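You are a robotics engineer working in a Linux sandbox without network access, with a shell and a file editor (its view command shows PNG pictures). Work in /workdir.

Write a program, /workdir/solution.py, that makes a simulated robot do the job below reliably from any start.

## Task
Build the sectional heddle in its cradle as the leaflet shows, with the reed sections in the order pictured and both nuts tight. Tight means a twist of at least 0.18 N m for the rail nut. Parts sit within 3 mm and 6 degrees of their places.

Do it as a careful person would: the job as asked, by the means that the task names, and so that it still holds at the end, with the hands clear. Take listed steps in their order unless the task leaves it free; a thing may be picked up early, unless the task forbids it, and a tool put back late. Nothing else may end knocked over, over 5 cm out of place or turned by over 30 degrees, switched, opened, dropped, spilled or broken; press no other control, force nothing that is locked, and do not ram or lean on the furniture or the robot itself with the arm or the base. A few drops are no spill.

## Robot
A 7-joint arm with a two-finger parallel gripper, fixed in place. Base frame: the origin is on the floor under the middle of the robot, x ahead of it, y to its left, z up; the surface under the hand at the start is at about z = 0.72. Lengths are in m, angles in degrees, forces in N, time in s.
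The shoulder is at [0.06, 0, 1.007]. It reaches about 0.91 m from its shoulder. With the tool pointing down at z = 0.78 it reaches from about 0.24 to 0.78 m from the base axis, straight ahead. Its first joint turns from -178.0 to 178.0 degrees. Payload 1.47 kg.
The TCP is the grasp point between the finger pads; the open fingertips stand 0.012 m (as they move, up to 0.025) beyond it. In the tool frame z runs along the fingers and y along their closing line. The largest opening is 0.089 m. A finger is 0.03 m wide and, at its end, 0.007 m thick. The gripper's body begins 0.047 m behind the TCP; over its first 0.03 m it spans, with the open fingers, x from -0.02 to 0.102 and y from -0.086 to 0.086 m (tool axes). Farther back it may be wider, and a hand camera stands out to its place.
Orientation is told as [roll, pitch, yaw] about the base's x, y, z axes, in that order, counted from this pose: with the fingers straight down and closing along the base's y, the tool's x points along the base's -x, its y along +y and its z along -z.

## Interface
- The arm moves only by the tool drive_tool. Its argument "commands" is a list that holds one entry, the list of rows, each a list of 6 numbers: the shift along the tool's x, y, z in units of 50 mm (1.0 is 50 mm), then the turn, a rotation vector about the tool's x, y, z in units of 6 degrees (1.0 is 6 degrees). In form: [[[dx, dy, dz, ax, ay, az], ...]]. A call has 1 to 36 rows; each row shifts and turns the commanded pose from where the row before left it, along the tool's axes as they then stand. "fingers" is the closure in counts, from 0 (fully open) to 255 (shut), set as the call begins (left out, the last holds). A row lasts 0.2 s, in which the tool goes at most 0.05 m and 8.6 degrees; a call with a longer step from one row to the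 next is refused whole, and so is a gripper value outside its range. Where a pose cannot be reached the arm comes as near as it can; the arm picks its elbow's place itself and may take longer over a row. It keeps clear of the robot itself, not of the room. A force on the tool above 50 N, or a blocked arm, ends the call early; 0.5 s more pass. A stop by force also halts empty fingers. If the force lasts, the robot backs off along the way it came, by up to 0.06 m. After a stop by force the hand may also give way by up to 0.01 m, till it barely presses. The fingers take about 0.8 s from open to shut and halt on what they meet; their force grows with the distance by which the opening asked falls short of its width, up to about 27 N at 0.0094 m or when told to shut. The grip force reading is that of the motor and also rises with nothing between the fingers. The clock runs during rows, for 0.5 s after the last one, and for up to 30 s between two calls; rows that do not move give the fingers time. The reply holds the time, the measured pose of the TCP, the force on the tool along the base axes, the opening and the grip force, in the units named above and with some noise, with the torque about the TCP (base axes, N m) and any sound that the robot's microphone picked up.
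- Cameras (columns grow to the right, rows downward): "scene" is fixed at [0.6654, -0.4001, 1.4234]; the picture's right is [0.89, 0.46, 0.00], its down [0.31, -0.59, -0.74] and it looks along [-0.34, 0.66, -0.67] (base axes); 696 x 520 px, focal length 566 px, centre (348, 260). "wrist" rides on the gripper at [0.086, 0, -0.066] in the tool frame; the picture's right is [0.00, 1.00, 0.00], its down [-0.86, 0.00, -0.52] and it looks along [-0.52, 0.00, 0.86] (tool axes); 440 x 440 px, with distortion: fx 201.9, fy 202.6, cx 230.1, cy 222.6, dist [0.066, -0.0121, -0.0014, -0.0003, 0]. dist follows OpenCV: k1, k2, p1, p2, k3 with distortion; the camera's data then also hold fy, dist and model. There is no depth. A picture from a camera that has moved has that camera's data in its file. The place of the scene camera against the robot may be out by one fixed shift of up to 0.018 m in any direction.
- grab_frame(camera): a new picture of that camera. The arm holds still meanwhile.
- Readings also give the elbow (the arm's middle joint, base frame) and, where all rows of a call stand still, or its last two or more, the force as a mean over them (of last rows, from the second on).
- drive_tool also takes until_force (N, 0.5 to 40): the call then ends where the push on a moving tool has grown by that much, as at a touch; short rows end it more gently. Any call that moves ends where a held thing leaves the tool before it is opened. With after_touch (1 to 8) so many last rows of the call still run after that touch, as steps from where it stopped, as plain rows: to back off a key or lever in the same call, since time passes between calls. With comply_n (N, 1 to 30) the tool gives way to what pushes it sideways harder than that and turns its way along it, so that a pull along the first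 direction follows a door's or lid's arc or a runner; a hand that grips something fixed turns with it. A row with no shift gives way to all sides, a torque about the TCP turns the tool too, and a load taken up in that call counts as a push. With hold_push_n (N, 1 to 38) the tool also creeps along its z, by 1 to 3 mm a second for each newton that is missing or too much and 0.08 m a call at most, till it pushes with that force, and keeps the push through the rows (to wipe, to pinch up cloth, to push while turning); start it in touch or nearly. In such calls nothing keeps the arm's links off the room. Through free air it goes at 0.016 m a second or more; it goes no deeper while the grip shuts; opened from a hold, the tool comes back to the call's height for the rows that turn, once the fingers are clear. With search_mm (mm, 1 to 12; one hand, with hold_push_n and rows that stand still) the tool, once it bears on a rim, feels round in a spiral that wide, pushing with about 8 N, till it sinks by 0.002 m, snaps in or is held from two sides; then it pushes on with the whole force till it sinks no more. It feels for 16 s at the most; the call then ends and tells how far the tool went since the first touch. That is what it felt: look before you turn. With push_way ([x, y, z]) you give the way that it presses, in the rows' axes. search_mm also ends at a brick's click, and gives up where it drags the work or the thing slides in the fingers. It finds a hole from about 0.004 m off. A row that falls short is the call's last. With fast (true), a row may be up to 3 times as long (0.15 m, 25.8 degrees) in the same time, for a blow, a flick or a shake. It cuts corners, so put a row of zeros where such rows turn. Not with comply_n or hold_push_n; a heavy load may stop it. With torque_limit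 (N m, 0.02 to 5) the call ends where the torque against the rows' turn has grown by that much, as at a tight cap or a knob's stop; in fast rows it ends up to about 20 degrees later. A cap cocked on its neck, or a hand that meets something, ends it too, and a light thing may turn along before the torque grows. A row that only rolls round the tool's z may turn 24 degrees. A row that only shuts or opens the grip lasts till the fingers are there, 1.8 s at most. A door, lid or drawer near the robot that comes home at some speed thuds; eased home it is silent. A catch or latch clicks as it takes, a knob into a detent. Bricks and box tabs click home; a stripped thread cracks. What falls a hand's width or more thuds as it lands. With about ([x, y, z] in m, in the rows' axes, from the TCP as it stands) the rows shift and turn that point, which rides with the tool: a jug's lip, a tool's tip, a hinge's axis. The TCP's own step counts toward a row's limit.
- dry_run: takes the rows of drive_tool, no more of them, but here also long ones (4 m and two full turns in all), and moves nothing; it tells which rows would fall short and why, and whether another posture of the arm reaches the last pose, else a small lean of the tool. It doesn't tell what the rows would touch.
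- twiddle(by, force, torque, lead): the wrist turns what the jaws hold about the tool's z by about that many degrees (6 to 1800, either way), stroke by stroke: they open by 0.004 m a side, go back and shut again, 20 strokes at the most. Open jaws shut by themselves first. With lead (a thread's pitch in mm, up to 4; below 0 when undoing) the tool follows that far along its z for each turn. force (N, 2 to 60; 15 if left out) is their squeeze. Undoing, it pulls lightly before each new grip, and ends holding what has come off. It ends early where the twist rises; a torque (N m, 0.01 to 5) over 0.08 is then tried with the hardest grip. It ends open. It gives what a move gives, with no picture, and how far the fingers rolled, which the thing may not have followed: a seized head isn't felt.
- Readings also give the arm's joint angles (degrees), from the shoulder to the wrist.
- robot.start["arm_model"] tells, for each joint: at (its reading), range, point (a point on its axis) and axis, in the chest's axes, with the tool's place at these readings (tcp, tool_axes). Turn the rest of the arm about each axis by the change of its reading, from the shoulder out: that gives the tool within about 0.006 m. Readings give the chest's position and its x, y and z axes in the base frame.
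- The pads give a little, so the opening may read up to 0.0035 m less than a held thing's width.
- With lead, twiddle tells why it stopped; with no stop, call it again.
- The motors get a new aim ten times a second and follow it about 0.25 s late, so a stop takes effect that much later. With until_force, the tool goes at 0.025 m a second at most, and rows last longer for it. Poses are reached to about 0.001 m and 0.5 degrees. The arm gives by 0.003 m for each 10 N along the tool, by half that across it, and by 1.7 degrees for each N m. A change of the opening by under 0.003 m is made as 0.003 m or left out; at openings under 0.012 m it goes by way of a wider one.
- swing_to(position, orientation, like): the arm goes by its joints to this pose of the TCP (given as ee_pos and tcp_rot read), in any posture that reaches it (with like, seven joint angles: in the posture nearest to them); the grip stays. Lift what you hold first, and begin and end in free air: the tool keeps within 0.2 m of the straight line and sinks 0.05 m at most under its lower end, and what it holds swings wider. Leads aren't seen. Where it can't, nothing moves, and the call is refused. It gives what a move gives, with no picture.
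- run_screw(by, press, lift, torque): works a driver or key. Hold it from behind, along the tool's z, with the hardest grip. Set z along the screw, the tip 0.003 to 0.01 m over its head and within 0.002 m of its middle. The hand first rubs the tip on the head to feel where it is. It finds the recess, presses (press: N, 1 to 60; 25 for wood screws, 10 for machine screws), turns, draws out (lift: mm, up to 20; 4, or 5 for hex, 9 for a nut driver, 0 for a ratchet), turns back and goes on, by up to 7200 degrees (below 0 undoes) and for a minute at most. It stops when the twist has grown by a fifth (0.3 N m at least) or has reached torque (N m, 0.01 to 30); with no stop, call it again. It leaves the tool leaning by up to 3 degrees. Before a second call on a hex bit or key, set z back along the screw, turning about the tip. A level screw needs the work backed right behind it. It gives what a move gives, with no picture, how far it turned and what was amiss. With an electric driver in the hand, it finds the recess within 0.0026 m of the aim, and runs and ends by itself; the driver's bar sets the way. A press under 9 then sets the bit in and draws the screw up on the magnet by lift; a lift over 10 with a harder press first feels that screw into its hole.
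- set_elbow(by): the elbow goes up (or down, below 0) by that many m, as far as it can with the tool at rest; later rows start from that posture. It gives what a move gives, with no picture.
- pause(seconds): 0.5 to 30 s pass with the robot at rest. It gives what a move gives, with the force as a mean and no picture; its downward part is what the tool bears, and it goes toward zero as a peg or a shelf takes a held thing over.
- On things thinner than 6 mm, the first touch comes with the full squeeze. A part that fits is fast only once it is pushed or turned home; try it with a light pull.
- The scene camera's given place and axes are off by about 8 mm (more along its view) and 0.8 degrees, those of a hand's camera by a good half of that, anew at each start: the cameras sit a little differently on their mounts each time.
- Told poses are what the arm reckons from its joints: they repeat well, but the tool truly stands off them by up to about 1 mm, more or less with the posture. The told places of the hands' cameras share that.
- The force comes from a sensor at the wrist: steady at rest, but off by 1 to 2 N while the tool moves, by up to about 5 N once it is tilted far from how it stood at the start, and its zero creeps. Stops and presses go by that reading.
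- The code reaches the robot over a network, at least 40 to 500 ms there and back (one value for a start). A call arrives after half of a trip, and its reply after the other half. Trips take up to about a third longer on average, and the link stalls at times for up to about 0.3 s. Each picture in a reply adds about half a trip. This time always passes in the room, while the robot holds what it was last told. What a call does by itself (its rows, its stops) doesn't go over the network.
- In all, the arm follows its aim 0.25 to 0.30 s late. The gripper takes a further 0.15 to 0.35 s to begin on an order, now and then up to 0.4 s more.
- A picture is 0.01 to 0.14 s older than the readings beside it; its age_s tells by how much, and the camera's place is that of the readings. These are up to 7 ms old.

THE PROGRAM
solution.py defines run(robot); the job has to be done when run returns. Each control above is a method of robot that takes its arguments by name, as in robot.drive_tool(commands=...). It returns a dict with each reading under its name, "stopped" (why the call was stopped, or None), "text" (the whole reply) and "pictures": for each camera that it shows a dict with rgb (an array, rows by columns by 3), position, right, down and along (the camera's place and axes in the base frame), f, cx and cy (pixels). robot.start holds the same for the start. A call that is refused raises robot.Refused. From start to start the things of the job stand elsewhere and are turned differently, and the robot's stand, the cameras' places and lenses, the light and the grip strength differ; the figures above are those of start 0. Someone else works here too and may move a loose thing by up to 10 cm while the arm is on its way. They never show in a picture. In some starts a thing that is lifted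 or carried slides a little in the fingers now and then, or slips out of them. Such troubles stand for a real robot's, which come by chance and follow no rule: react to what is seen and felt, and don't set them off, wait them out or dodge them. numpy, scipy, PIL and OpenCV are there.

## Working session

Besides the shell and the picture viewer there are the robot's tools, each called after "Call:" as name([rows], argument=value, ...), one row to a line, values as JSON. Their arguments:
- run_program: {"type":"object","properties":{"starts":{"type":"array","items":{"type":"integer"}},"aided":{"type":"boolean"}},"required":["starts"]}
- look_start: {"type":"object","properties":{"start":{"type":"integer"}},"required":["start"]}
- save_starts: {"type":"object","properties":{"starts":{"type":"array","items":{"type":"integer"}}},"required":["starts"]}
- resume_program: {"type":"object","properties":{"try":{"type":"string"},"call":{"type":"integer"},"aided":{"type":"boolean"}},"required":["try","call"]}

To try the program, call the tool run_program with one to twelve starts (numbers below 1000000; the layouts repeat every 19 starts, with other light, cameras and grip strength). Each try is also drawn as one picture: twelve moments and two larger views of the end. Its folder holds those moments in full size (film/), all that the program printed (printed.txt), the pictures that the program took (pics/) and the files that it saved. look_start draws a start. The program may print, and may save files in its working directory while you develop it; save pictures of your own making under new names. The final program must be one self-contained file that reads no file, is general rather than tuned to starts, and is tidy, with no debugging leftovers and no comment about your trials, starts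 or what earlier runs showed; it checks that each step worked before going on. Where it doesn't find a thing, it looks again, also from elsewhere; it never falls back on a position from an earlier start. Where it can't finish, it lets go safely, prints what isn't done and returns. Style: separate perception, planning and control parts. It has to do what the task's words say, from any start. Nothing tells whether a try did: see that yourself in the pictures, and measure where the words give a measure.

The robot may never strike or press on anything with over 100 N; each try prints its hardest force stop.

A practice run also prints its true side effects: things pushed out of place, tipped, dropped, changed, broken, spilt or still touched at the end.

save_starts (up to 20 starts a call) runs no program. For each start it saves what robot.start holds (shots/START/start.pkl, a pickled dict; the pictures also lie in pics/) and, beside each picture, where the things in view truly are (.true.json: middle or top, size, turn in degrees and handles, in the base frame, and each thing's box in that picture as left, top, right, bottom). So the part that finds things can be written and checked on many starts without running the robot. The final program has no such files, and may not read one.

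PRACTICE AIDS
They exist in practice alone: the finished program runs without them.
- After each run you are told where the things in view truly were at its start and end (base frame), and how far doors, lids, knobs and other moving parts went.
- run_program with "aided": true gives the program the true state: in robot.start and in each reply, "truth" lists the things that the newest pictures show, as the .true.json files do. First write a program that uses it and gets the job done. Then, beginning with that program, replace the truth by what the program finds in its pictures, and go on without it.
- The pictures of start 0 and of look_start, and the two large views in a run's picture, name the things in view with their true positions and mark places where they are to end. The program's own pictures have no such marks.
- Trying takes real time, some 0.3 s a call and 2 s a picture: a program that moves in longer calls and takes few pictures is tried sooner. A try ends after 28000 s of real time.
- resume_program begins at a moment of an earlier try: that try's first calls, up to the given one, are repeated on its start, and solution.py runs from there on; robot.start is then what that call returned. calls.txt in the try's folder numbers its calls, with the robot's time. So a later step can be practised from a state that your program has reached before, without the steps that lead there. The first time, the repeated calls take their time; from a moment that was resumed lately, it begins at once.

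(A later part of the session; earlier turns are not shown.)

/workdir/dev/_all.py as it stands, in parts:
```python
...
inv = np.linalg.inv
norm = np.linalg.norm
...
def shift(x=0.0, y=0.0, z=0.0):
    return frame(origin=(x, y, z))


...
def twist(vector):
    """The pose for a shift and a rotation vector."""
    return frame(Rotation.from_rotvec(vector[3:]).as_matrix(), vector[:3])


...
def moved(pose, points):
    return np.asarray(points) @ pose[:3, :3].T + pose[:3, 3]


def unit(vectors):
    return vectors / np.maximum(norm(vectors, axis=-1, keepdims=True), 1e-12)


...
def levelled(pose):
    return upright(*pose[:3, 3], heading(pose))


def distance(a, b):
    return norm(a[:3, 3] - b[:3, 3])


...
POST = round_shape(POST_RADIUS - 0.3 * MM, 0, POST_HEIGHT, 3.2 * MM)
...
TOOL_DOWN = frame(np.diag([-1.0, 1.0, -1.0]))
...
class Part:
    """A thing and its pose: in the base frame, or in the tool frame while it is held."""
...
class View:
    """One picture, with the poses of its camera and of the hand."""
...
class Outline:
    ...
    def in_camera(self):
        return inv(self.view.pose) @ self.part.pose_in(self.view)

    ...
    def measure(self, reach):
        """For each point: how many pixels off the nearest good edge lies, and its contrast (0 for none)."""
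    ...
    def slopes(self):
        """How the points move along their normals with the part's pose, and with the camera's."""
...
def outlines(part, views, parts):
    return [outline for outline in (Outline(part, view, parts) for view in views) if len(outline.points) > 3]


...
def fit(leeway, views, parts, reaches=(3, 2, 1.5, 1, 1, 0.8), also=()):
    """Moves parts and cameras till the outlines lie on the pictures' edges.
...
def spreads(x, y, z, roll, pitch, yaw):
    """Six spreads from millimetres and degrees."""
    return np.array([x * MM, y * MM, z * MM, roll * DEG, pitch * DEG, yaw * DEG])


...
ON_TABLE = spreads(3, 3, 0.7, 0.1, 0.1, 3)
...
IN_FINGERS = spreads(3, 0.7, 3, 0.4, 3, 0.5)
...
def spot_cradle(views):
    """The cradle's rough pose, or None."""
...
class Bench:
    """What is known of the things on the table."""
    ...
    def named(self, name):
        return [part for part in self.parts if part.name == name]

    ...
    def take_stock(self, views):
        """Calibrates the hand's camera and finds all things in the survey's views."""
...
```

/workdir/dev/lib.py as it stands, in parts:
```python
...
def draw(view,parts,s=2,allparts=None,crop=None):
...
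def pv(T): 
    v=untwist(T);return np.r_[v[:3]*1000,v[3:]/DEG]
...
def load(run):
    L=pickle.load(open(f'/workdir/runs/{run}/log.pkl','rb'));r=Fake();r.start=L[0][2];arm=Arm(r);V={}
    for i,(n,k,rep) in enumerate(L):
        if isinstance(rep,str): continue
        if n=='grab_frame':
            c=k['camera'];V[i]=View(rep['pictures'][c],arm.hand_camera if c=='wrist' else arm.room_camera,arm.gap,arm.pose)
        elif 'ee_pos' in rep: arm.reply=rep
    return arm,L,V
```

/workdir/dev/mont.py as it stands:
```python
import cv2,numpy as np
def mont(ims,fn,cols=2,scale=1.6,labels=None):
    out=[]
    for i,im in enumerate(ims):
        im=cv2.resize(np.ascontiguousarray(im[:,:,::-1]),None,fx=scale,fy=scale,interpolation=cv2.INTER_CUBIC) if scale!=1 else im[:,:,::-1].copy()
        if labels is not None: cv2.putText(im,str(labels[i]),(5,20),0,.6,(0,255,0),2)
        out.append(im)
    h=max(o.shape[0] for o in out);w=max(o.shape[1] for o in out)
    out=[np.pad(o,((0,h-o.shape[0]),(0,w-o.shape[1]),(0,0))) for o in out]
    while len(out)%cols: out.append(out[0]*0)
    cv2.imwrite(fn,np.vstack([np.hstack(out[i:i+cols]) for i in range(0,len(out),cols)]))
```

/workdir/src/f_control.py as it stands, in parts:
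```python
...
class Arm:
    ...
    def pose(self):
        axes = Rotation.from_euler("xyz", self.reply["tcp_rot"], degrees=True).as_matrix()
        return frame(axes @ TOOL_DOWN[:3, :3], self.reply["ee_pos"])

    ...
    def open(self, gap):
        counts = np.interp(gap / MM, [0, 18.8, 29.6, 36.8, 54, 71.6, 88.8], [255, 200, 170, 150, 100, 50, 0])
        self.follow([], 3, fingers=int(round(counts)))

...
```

View /workdir/runs/008_start3/film.png

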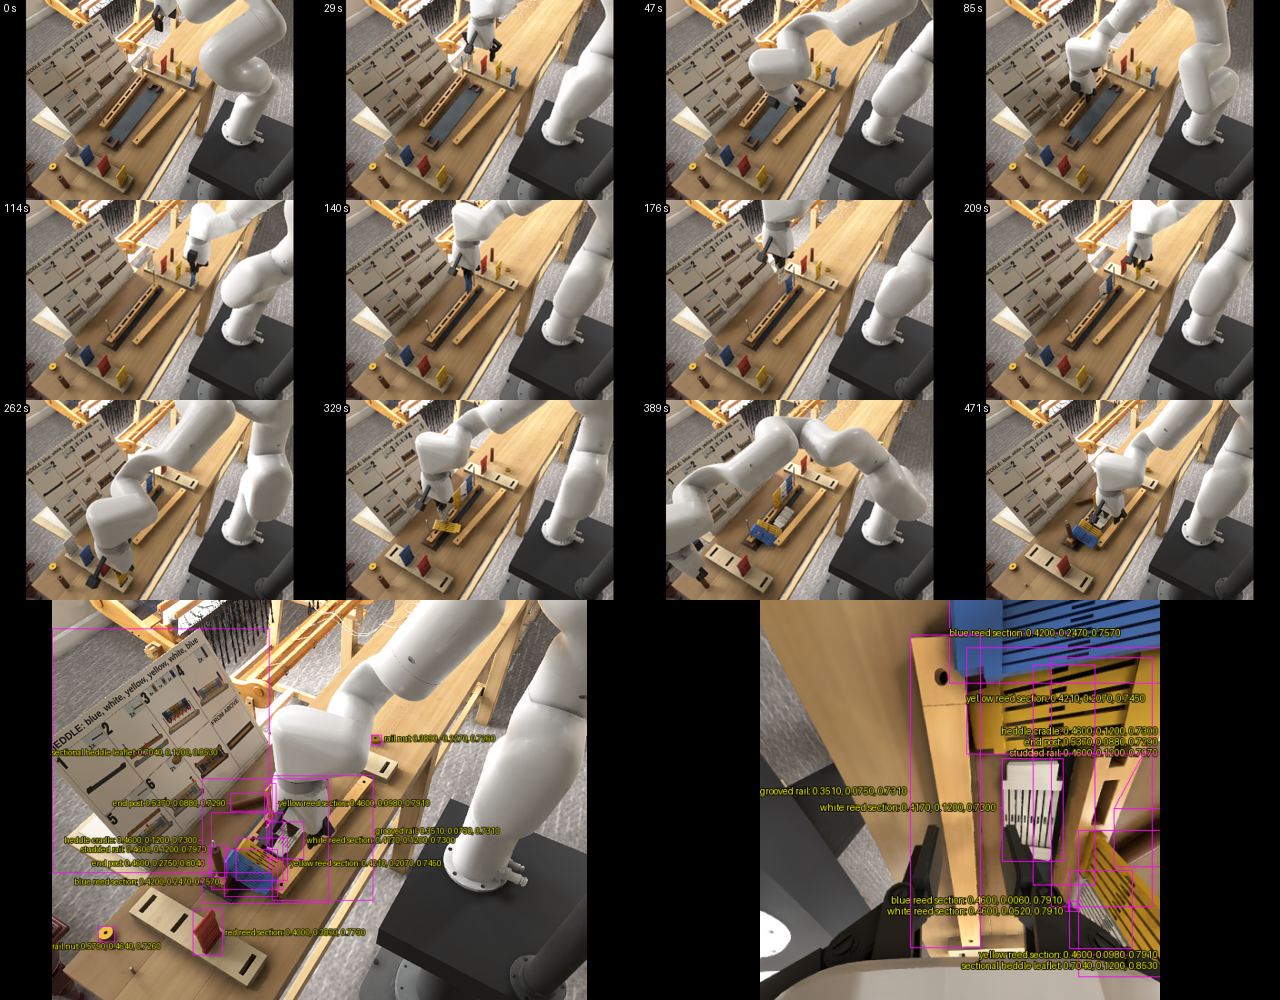

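```bash
cd /workdir; sed 's/stopped in row \([0-9]*\): the force on the tool changed by as much as was asked; the commanded pose now lies on the row.s line, as far along as the tool got/TOUCH row \1/; s/  */ /g' runs/008_start3/printed.txt | tail -n +190 | grep -v 'confirm studded' | head -90; cat > dev/t_mot.py <<'EOF'
from lib import *
arm,L,V=load(sys.argv[1])
last=None;cmd=np.eye(4);rows=0
for i,(n,k,r) in enumerate(L):
    if not int(sys.argv[2])<=i<=int(sys.argv[3]): continue
    if n=='drive_tool':
        for row in k['commands'][0]: cmd=cmd@twist(np.array(row)*spreads(50,50,50,6,6,6));rows+=1
        J=r['joint angles'];st=bool(r['stopped'])
    if i in V:
        if last is not None: print(i,rows,'cmd',pv(cmd),'got',pv(inv(last)@V[i].tool),J,'STOP' if st else '')
        last=V[i].tool;cmd=np.eye(4);rows=0
EOF
python3 dev/t_mot.py 008_start3 90 175
```

```text
 miss [ 1.17 0.25 1.81 -0.49 -1.05 0.19]
 confirm white reed 0.63 [ 0.27 0.07 -1.27 0.01 0.51 0.08]
 miss [-0.6 0.28 -1. 0.2 0.79 0.46]
 confirm white reed 0.6 [-0.2 -0.04 0.71 0. -0.31 0.02]
 miss [ 0.29 -0.13 0.26 0.05 -0.23 -0.11]
 [192] drive_tool stopped: TOUCH row 15 F=[-0.2, -0.6, 0.7]
 confirm white reed 0.6 [ 0.2 0.77 0.77 0.57 -0.14 -0.42]
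 miss [ 0.1 1.04 0.65 0.61 -0.37 -0.62]
 confirm white reed 0.73 [ 1.38 0.47 -0.64 0.28 -0.33 0.02]
 miss [ 1.22 0.34 -0.11 0.19 -0.51 -0.05]
 confirm white reed 0.68 [ 0.18 0.04 -0.3 0.01 0.22 0.06]
 miss [-0.03 -0.43 -0.4 -0.18 0.34 0.36]
 confirm white reed 0.68 [-0.27 -0.07 0.07 -0.06 0.15 0.1 ]
 miss [ 0.37 -0.11 -0.18 0.02 0.08 0.01]
 [201] drive_tool stopped: TOUCH row 3 F=[0.1, -0.8, 1.5]
 felt 5 [-0.36 0.48 18.29 0. -0.03 0.03] [ 0.1 -0.8 1.5] [0.09, 0.09, 0.0]
 [202] drive_tool stopped: TOUCH row 3 F=[0.2, -1.2, 1.3]
 felt 12 [-0.86 0.78 18.19 0. -0.03 0.03] [ 0.2 -1.2 1.3] [0.1, 0.05, 0.01]
 confirm white reed 0.59 [ 0.57 0.16 -0.01 -0.09 -0.33 0.02]
 seated [ 0.69 0.69 18.38 -0.08 -0.3 0.04]
 confirm white reed 0.2 [ 1.21 -0.25 0.16 -0.22 -0.57 0.71]
blue reed 333.8 207
 grip 180 0.0 [ 0. 0. 109.16]
 confirm blue reed 0.72 [-0.1 -0.21 -0.1 -0. 0. 0.06]
 confirm blue reed 0.6 [-0. -0.11 0.01 -0. 0. -0.08]
 at grip [-0.11 -0.08 0.75 0.15 -0.2 -0.03]
 closed 0.008 [ 0.3 -1.2 0.7]
 lifted 0.008 [ 0.2 -1.1 0.2] [0.17, 0.02, 0.0]
 confirm blue reed 0.52 [-1.19 0.14 0.63 0.13 0.41 0.15]
 confirm blue reed 0.61 [ 0.7 0.3 -0.62 0.21 -0.19 -0.28]
 miss [ 1.49 -0.18 -0.74 0.18 -0.38 -0.03]
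 confirm blue reed 0.59 [ 0.11 0.05 -0.05 0.03 -0.02 -0.02]
 miss [ 0.53 0.08 0.14 -0.07 0.02 -0.01]
 confirm blue reed 0.61 [-0.2 -0.06 0.33 -0.03 -0.06 0.02]
 miss [-0.49 -0.31 0.51 -0.06 -0.03 -0.03]
 confirm blue reed 0.53 [-0.08 -0.07 -0.13 -0.05 0.11 -0.02]
 miss [-0.14 0.82 -0.27 0.3 0.34 0.17]
 confirm blue reed 0.55 [ 0.44 -0.31 -0.7 -0.19 0.44 0.06]
 miss [ 0.62 -1.81 0.25 -0.31 0.5 -0.08]
 confirm blue reed 0.6 [-0.09 -0.3 -0.48 -0.17 0.71 0.01]
 miss [ 0.04 -0.91 -0.21 -0.22 0.78 -0.08]
 confirm blue reed 0.53 [-0.22 0.01 -0.15 -0.03 0.32 0.04]
 miss [ 0.34 0.39 -0.42 0.09 -0.03 -0.12]
 confirm blue reed 0.52 [ 0.17 -0.03 -0.54 0.01 0.51 -0.02]
 miss [ 0.55 0.46 -0.99 0.11 0.48 -0.16]
 [236] drive_tool stopped: TOUCH row 3 F=[-0.3, -1.1, 1.1]
 felt 5 [-1.04 -0.01 18.57 -0.46 0.15 0.3 ] [-0.3 -1.1 1.1] [0.16, 0.03, 0.0]
 [237] drive_tool stopped: TOUCH row 3 F=[0.5, -0.7, 1.3]
 felt 12 [-1.54 0.58 18.47 -0.36 0.16 0.3 ] [ 0.5 -0.7 1.3] [0.13, 0.04, 0.0]
 confirm blue reed 0.5 [-0.53 0.13 1.05 -0.05 -0.73 -0.06]
 seated [-1.31 0.41 19.78 -0.4 -0.51 0.28]
 confirm blue reed 0.12 [ 0.01 0.61 0.03 0.47 0.1 -0.45]
post 383.3 242
 grip -179 0.0 [ 0. 0. 77.49]
 confirm post 0.88 [ 0.34 -0.25 -0.44 0. -0. -0.01]
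 confirm post 0.91 [ 0.24 -0.03 0.05 -0. -0. -0. ]
 at grip [ 0.55 -0.02 -0.35 0.04 0.18 0.16]
 closed 0.0179 [ 0.4 -1.4 0.8]
 lifted 0.0179 [ 0.2 -1.2 0.4] [0.18, 0.02, 0.01]
 confirm post 0.93 [ 1.14 -0.36 -2.55 -0.25 0.77 -0. ]
 confirm post 0.68 [ 0.09 0.1 -0.27 -0.03 0.24 0. ]
 miss [ 0.31 -0.87 0.65 -0.11 -0.08 0.12]
 confirm post 0.83 [-0.15 0.18 0.17 0.12 -0.08 0. ]
 miss [-0.72 0.74 0.82 0.22 -0.05 -0.15]
 confirm post 0.83 [ 0.07 0.35 -0.09 0.2 0.04 0. ]
 miss [ 0.18 0.13 -0.39 0.43 0.01 -0.16]
 confirm post 0.84 [-0.29 0.34 0.1 0.25 0.14 0. ]
 miss [-0.55 0.66 -0.06 -0.03 0.3 0.34]
 [262] drive_tool stopped: TOUCH row 9 F=[0.4, -1.5, 0.1]
 felt 5 [-0.61 0.26 83.46 0.22 -0.18 -0.19] [ 0.4 -1.5 0.1] [0.2, -0.01, 0.0]
 [263] drive_tool stopped: TOUCH row 19 F=[0.5, -2.3, 0.9]
 felt 12 [-0.29 -0.33 3.36 0.22 -0.18 -0.09] [ 0.5 -2.3 0.9] [0.21, 0.08, 0.0]
 confirm post 0.63 [-0.79 -0.6 1.98 0.08 0.48 -0. ]
 seated [ 0.12 -1.2 5.52 0.26 0.33 -0.12]
 confirm post 0.56 [-0.5 -1.87 0.09 -0.62 -1.01 -0. ]
post 424.8 268
 grip -179 0.0 [ 0. 0. 77.49]
 confirm post 0.78 [ 0.58 -0.13 -0.37 0.01 0. -0.01]
 confirm post 0.83 [-0.21 0.12 0.06 -0. -0. -0. ]
 at grip [ 0.05 -0.13 0.59 -0.2 0.29 0.26]
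 closed 0.0179 [ 0.3 -1.4 0.3]
 lifted 0.0179 [ 0.2 -0.8 0.3] [0.12, 0.01, 0.0]
 confirm post 0.91 [ 1.32 -0.23 -1.87 -0.07 1.69 -0. ]
 confirm post 0.96 [-0.25 0.2 0.26 0.07 -0.08 -0. ]
 miss [-0.06 1.2 -0.68 0.06 -0.14 -0.2 ]
 confirm post 0.91 [ 0.06 0.01 -0.14 0.02 0.09 -0. ]
 miss [-0.12 -0.48 0.05 0.13 -0.03 -0.34]
 confirm post 0.89 [-0.4 0.05 0.24 0.05 0.07 -0. ]
 miss [0.93 0.2 0.04 0.17 0.04 0.17]
 confirm post 0.9 [ 0.17 0. -0.08 0.01 -0.05 -0. ]
92 4 cmd [-0.36 -0.34 -0.04 -0.04 -0.29  0.29] got [-0.06 -0.12 -0.02 -0.27 -0.4   0.48] [3.0, -12.3, 5.2, 129.9, 0.0, 62.3, -81.7] 
94 4 cmd [-0.19 -0.37 -0.26  0.15 -0.03 -0.13] got [-0.32 -0.68 -0.62  0.43 -0.27 -0.01] [3.0, -12.2, 5.2, 129.5, -0.2, 63.0, -81.6] 
96 4 cmd [-1.31  0.46  0.97 -0.22  1.33 -0.21] got [-1.18  0.43  1.16 -0.32  1.4  -0.5 ] [3.0, -12.4, 4.5, 130.1, 1.1, 62.2, -83.5] 
100 28 cmd [-4.68 -0.14 97.17  0.02 -0.17  0.43] got [-4.96 -0.48 98.15 -0.02 -0.02  0.5 ] [2.8, -4.4, 4.2, 139.4, 0.5, 44.9, -83.1] 
102 4 cmd [ 0.07  0.49 -0.79  0.05 -0.3   0.01] got [ 0.35  0.58 -0.69  0.16 -0.66  0.02] [2.9, -4.2, 4.5, 139.0, -0.3, 45.3, -82.2] 
104 4 cmd [-0.4  -0.16  0.   -0.06  0.35 -0.01] got [-0.61  0.    0.15 -0.16  0.69 -0.01] [2.8, -4.4, 4.2, 139.3, 0.6, 45.0, -83.2] 
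106 4 cmd [ 0.16 -0.29 -0.26  0.05 -0.32 -0.19] got [-0.25 -0.68 -0.09  0.15 -0.65  0.  ] [2.8, -4.4, 4.4, 139.2, -0.3, 45.3, -82.3] 
110 12 cmd [ 0.55  0.55 34.08 -0.07  0.33 -0.19] got [ 1.38  0.77 21.07 -0.07  0.78 -0.38] [2.8, -1.7, 4.2, 140.5, 0.6, 41.2, -83.5] STOP
113 13 cmd [  0.21   0.   -45.     0.     0.     0.  ] got [ -0.18  -0.23 -43.95  -0.08  -0.16   0.02] [2.9, -6.9, 4.1, 137.6, 0.7, 49.1, -83.5] 
116 18 cmd [-194.64  -61.09   14.94   -0.06   -0.28    0.02] got [-194.96  -61.14   13.57   -0.04   -0.24   -0.07] [-9.1, -12.2, -13.9, 145.4, -4.2, 46.4, -110.0] 
119 12 cmd [ 0.7   0.08 46.55 -0.03 -0.03  0.05] got [ 0.33  0.08 46.82  0.    0.02  0.01] [-8.6, -5.7, -14.6, 148.3, -2.6, 37.1, -111.3] 
123 15 cmd [  0.14   0.02 -30.24  -0.05  -0.05   0.08] got [  0.3    0.5  -29.85  -0.02  -0.03  -0.01] [-8.8, -10.0, -14.2, 146.5, -3.8, 43.1, -110.2] 
125 19 cmd [ 244.41   60.99 -104.47   -0.2    -0.95    0.43] got [ 244.08   61.55 -103.88   -0.24   -0.91    0.56] [6.3, -10.6, 7.8, 128.7, 0.3, 61.7, -75.7] 
127 4 cmd [-0.35 -1.16 -0.31  0.11  0.72 -0.01] got [ 0.29 -1.41  0.16  0.26  0.44  0.01] [6.3, -10.7, 7.7, 128.8, 0.8, 61.9, -76.1] 
129 4 cmd [-0.16  0.28 -0.79 -0.13  0.33 -0.15] got [ 0.19 -0.05 -0.9  -0.4   0.26  0.01] [6.4, -11.2, 7.6, 129.1, 1.1, 61.5, -76.3] 
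132 24 cmd [-3.97 -0.37 95.71  0.27  0.08 -0.04] got [-4.3  -0.   95.63 -0.03 -0.   -0.01] [6.2, -3.2, 7.5, 138.0, -0.2, 44.8, -75.9] 
134 4 cmd [ 0.04 -0.22  0.23  0.55 -0.19 -0.17] got [ 0.2  -0.25  0.03  0.83 -0.18 -0.07] [6.2, -2.7, 7.5, 137.2, -0.2, 45.9, -75.9] 
136 4 cmd [-0.17  0.08  0.05 -0.18 -0.08 -0.22] got [-0.68  0.59  0.03 -0.01  0.02 -0.51] [6.1, -2.7, 7.4, 137.2, -0.2, 45.8, -76.5] 
138 4 cmd [ 0.36 -0.37 -0.08 -0.24 -0.11  0.21] got [ 0.95 -0.76  0.08 -0.28 -0.4   0.52] [6.3, -2.8, 7.6, 137.4, -0.8, 45.6, -75.2] 
142 12 cmd [ 0.04  0.29 33.22  0.02  0.3  -0.35] got [ 0.35  1.39 22.37 -0.14  0.77 -0.41] [6.2, -0.1, 7.4, 138.8, -0.3, 41.3, -76.3] 
145 13 cmd [ -0.12   0.12 -45.     0.     0.     0.  ] got [ -0.09  -0.9  -39.29   0.04   0.01  -0.09] [6.2, -4.8, 7.3, 136.4, 0.5, 48.3, -77.0] 
148 21 cmd [ 289.38 -133.75    8.3     0.      0.2     0.79] got [ 288.62 -133.73    9.3     0.01   -0.15    0.53] [26.8, 7.2, 29.2, 125.2, -5.0, 48.9, -30.5] 
151 12 cmd [ 1.71 -0.3  44.17 -0.02  0.35 -0.48] got [ 1.77  0.06 44.8   0.23  0.47 -0.  ] [27.6, 12.6, 28.2, 127.5, -8.6, 41.7, -27.9] 
155 15 cmd [ -0.15  -0.37 -30.46  -0.23  -0.12  -0.32] got [  0.26  -1.   -30.97  -0.39  -0.12  -0.47] [27.1, 8.6, 29.1, 126.2, -6.1, 46.2, -30.0] 
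157 20 cmd [-239.75  135.22 -105.9     0.15   -0.3     0.32] got [-239.34  135.92 -105.41    0.03   -0.46   -0.03] [8.5, -8.2, 11.3, 125.5, 1.3, 62.5, -71.0] 
159 4 cmd [-0.23 -0.74 -0.54  0.05  0.26  0.38] got [-0.72 -0.78 -1.15  0.28  0.42  0.51] [8.4, -8.4, 11.1, 125.5, 1.8, 62.8, -71.0] 
161 4 cmd [ 0.36  0.11  0.6  -0.23 -0.16 -0.18] got [ 1.19  0.3   0.53 -0.63 -0.18  0.01] [8.5, -8.6, 11.4, 126.0, 1.5, 62.0, -70.6] 
163 4 cmd [-0.84 -0.12 -0.09  0.38  0.03 -0.05] got [-1.5  -0.1   0.07  0.68  0.17  0.01] [8.4, -8.3, 11.1, 125.5, 1.8, 62.8, -71.0] 
167 28 cmd [-3.63  0.51 98.68 -0.45 -0.18 -0.02] got [-3.74  1.07 97.63 -0.69 -0.17  0.01] [8.3, -0.9, 11.3, 135.1, -0.3, 45.3, -69.8] 
169 4 cmd [ 0.09 -0.86  1.33  0.4  -0.01  0.  ] got [ 0.12 -0.78  1.16  0.42 -0.16 -0.01] [8.4, -0.6, 11.4, 134.9, -0.4, 45.7, -69.7] 
172 11 cmd [ 0.26 -0.15 48.41  0.    0.    0.  ] got [ 0.65  0.78  7.54  0.03 -0.17  0.04] [8.4, 0.4, 11.4, 135.1, -0.9, 44.6, -69.1] STOP
175 13 cmd [ -0.37   0.12 -45.     0.     0.     0.  ] got [ -1.09  -1.13 -44.91   0.01  -0.01   0.03] [8.4, -4.4, 11.2, 132.0, 0.4, 52.3, -70.2] 
```

```bash
cd /workdir; python3 - <<'EOF'
import sys;sys.path.insert(0,'/workdir/dev')
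from lib import *
arm,L,V=load('008_start3')
ids=[157,169,172,138,142,260]
mont([cv2.resize(V[i].rgb[110:330,175:285],None,fx=3,fy=3,interpolation=cv2.INTER_CUBIC) for i in ids if i in V],'v/a.png',6,1,[i for i in ids if i in V])
print(sorted(V)[-25:])
EOF
```

```text
[228, 230, 232, 234, 238, 241, 244, 247, 251, 254, 256, 258, 260, 264, 267, 270, 273, 277, 280, 282, 284, 286, 290, 293, 296]
```

View /workdir/v/a.png

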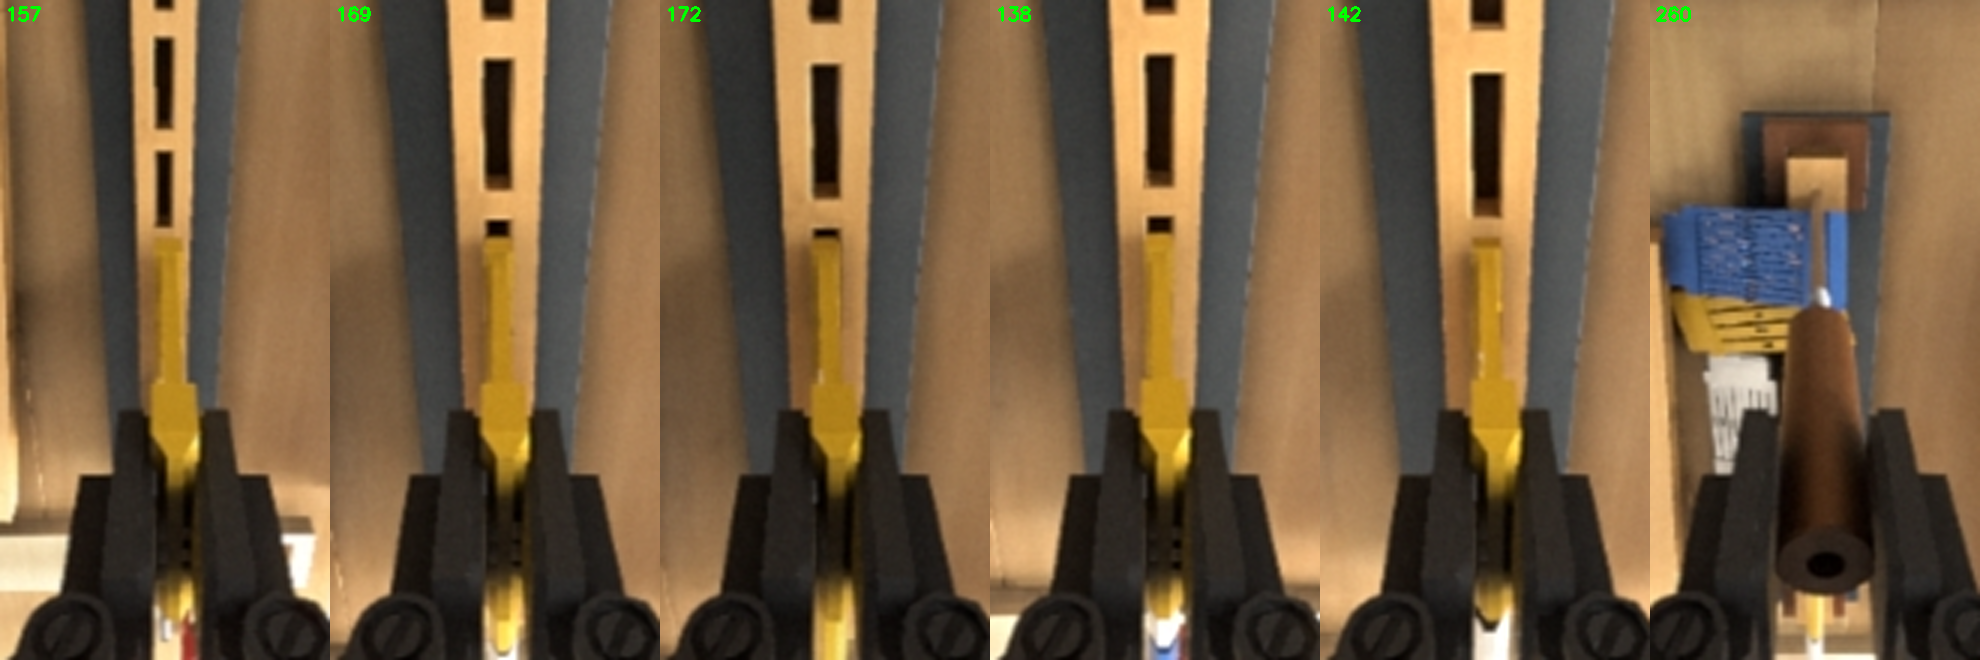

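```bash
cd /workdir; cat > dev/t_off.py <<'EOF'
from lib import *
arm,L,V=load('008_start3')
W=[i for i in sorted(V) if V[i].camera.on_hand]
S=[V[i] for i in W[:12]]
rough=spot_cradle([View(L[0][2]['pictures']['scene'],arm.room_camera,.088,arm.pose)])
B=Bench(rough);B.take_stock(S)
def report(P,views,parts):
    for k,v in views:
        for o in outlines(P,[v],parts):
            off,c=o.measure(1.5);by_part,_=o.slopes()
            print('view',k)
            for e in np.unique(o.ids):
                m=(o.ids==e)&(c>2)
                if m.sum()<2: continue
                if e>=0 and P.shape.is_round:
                    d=unit(o.points*[1,1,0]);g=(by_part[:,:3]*d).sum(1)
                    for nm,mm in (('near',moved(o.in_camera(),d)[:,1]<o.in_camera()[1,3]-.4),('far',moved(o.in_camera(),d)[:,1]>o.in_camera()[1,3]+.4),('side',abs(moved(o.in_camera(),d)[:,1]-o.in_camera()[1,3])<.4)):
                        q=m&mm
                        if q.sum()>1: print('   ring z',o.points[q][0,2]*1e3,'r',round(norm(o.points[q][0,:2])*1e3,1),nm,q.sum(),'out mm',np.median(off[q]/g[q]*1e3).round(2),'c',np.median(c[q]).round())
                elif P.shape.is_round:
                    d=unit(o.points*[1,1,0]);g=(by_part[:,:3]*d).sum(1)
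                    print('   side',m.sum(),'out mm',np.median(off[m]/g[m]*1e3).round(2),'c',np.median(c[m]).round())
for (a,b,c),u in (((244,247,251),-.37),((270,273,277),.37)):
    P=min(B.named('post'),key=lambda p:distance(p.pose,B.origin@shift(u,.03)))
    P.pose=levelled(P.pose)
    fit({P:ON_TABLE},S+[V[a],V[b]],B.parts);print(pv(inv(B.origin)@P.pose))
    report(P,[(a,V[a]),(b,V[b])],B.parts)
    H=Part('p',POST,inv(V[b].tool)@P.pose);H.held=True;h=H.pose.copy()
    for lw in (IN_FINGERS,spreads(3,.7,.03,.4,3,.5)):
        H.pose=h.copy();fit({H:lw},[V[c]],[]);print(pv(inv(TOOL_DOWN@shift())@inv(h@inv(TOOL_DOWN))@H.pose@inv(TOOL_DOWN)@TOOL_DOWN)*0+pv(inv(h)@H.pose))
    report(H,[(c,V[c])],[])
mont([draw(V[247],[min(B.named('post'),key=lambda p:distance(p.pose,B.origin@shift(-.37,.03)))],5,B.parts,crop=(170,160,290,340)),draw(V[277],[H],5,crop=(170,160,290,340))],'v/a.png',2,1)
EOF
python3 dev/t_off.py
```

```text
[-370.06   29.54   -1.2    -0.19   -0.09   -0.47]
view 244
   side 39 out mm -0.11 c 13.0
   side 39 out mm -0.34 c 7.0
   ring z 0.0 r 8.7 near 10 out mm -0.02 c 9.0
   ring z 0.0 r 8.7 side 4 out mm -0.82 c 5.0
   ring z 78.0 r 8.7 near 10 out mm -0.34 c 4.0
   ring z 78.0 r 8.7 far 8 out mm -0.33 c 4.0
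   ring z 78.0 r 8.7 side 8 out mm -0.58 c 8.0
   ring z 78.0 r 3.2 near 5 out mm 0.04 c 13.0
   ring z 78.0 r 3.2 far 5 out mm -0.33 c 12.0
   ring z 78.0 r 3.2 side 6 out mm -0.23 c 13.0
view 247
   side 39 out mm 0.09 c 15.0
   side 39 out mm -0.08 c 11.0
   ring z 0.0 r 8.7 near 10 out mm -0.27 c 10.0
   ring z 0.0 r 8.7 side 4 out mm -0.41 c 5.0
   ring z 78.0 r 8.7 near 9 out mm -0.5 c 5.0
   ring z 78.0 r 8.7 far 9 out mm -0.69 c 28.0
   ring z 78.0 r 8.7 side 7 out mm -0.08 c 25.0
   ring z 78.0 r 3.2 near 5 out mm -0.03 c 10.0
   ring z 78.0 r 3.2 far 5 out mm 0.15 c 9.0
   ring z 78.0 r 3.2 side 6 out mm 0.0 c 9.0
[ 0.65 -0.47 -2.35 -0.27  0.87 -0.  ]
[-0.41 -0.54 -0.   -0.29 -0.37  0.  ]
view 251
   side 21 out mm -0.03 c 15.0
   side 25 out mm -0.12 c 9.0
   ring z 0.0 r 8.7 near 10 out mm 0.02 c 14.0
   ring z 0.0 r 8.7 side 4 out mm -0.2 c 12.0
   ring z 78.0 r 8.7 near 9 out mm -0.48 c 4.0
   ring z 78.0 r 8.7 far 9 out mm -0.83 c 27.0
   ring z 78.0 r 3.2 near 5 out mm 0.05 c 7.0
   ring z 78.0 r 3.2 far 5 out mm 0.03 c 8.0
   ring z 78.0 r 3.2 side 6 out mm -0.0 c 6.0
[370.37  29.71  -0.79  -0.17  -0.12  -0.44]
view 270
   side 39 out mm -0.01 c 16.0
   side 38 out mm -1.52 c 6.0
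   ring z 0.0 r 8.7 near 10 out mm -0.21 c 11.0
   ring z 0.0 r 8.7 side 4 out mm -1.19 c 4.0
   ring z 78.0 r 8.7 near 9 out mm 0.5 c 7.0
   ring z 78.0 r 8.7 far 9 out mm -0.05 c 16.0
   ring z 78.0 r 8.7 side 8 out mm -0.09 c 17.0
   ring z 78.0 r 3.2 near 5 out mm -0.77 c 18.0
   ring z 78.0 r 3.2 far 5 out mm 0.16 c 17.0
   ring z 78.0 r 3.2 side 6 out mm -0.35 c 16.0
view 273
   side 39 out mm 0.02 c 19.0
   side 39 out mm -0.25 c 10.0
   ring z 0.0 r 8.7 near 10 out mm -0.17 c 11.0
   ring z 0.0 r 8.7 side 4 out mm -0.63 c 4.0
   ring z 78.0 r 8.7 near 8 out mm -0.77 c 5.0
   ring z 78.0 r 8.7 far 9 out mm -0.36 c 26.0
   ring z 78.0 r 8.7 side 8 out mm -0.06 c 25.0
   ring z 78.0 r 3.2 near 5 out mm -0.3 c 9.0
   ring z 78.0 r 3.2 far 5 out mm 0.41 c 9.0
   ring z 78.0 r 3.2 side 6 out mm 0.07 c 7.0
[ 1.16 -0.1  -2.84  0.05  1.94 -0.  ]
[-0.17 -0.08 -0.    0.11  0.39  0.  ]
view 277
   side 21 out mm -0.09 c 17.0
   side 24 out mm -0.36 c 7.0
   ring z 0.0 r 8.7 near 10 out mm -0.01 c 16.0
   ring z 0.0 r 8.7 side 4 out mm -0.56 c 11.0
   ring z 78.0 r 8.7 near 8 out mm -0.49 c 4.0
   ring z 78.0 r 8.7 far 9 out mm -0.82 c 29.0
   ring z 78.0 r 3.2 near 5 out mm 0.08 c 6.0
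   ring z 78.0 r 3.2 far 5 out mm 0.08 c 6.0
   ring z 78.0 r 3.2 side 6 out mm 0.03 c 5.0
```

View /workdir/v/a.png

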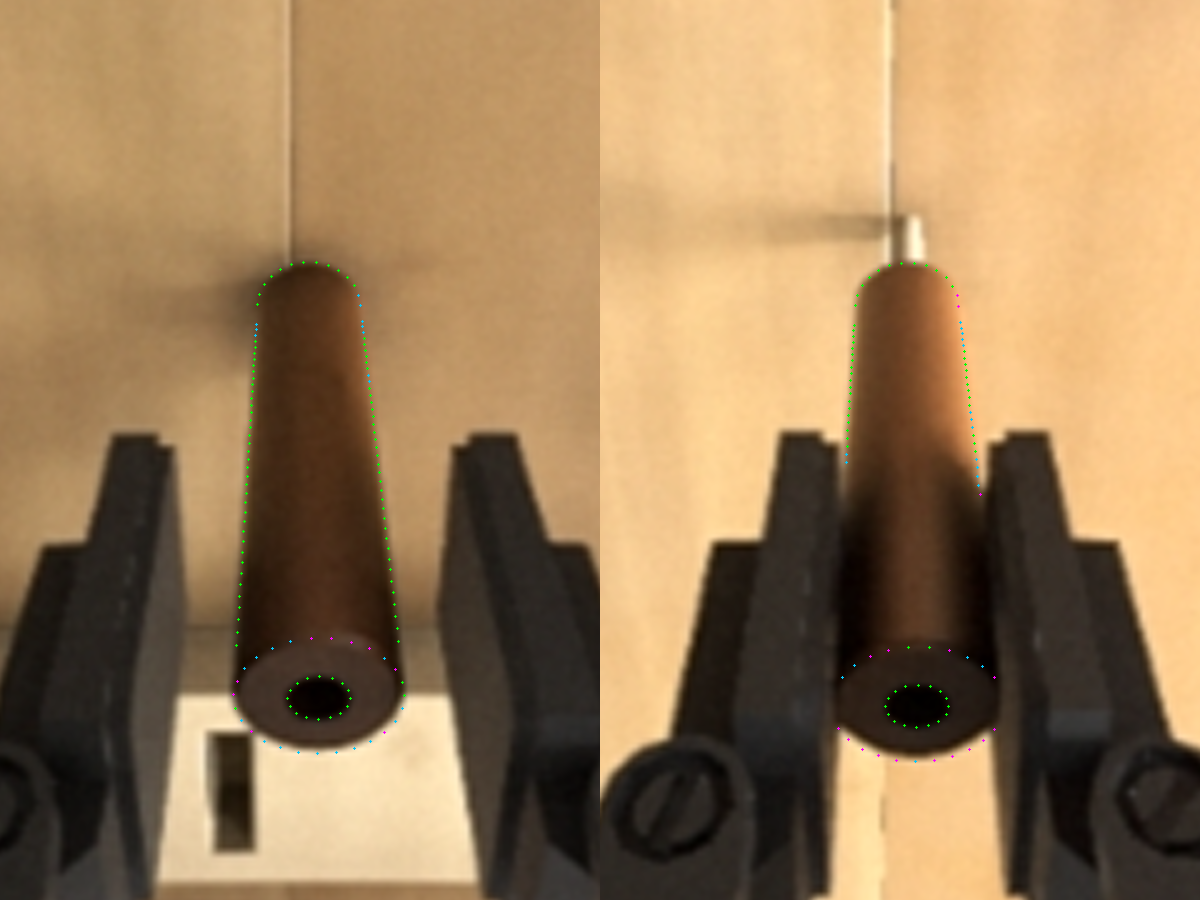

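```bash
cd /workdir; python3 - <<'EOF'
import sys;sys.path.insert(0,'/workdir/dev')
from lib import *
L=pickle.load(open('runs/006_start0/log.pkl','rb'))
arm,L2,V=load('008_start3')
z=lambda im,s:cv2.resize(im,None,fx=s,fy=s,interpolation=cv2.INTER_CUBIC)
ims=[z(L[24][1]['pictures']['scene']['rgb'][160:360,248:448],3),z(L[28][1]['pictures']['scene']['rgb'][160:360,248:448],3),z(V[286].rgb[170:245,195:270],8)]
ims+=[cv2.resize(L[i][1]['pictures']['scene']['rgb'],(600,448)) for i in (17,18,19)]
mont(ims,'v/a.png',3,1)
EOF
```

```text
(no output)
```

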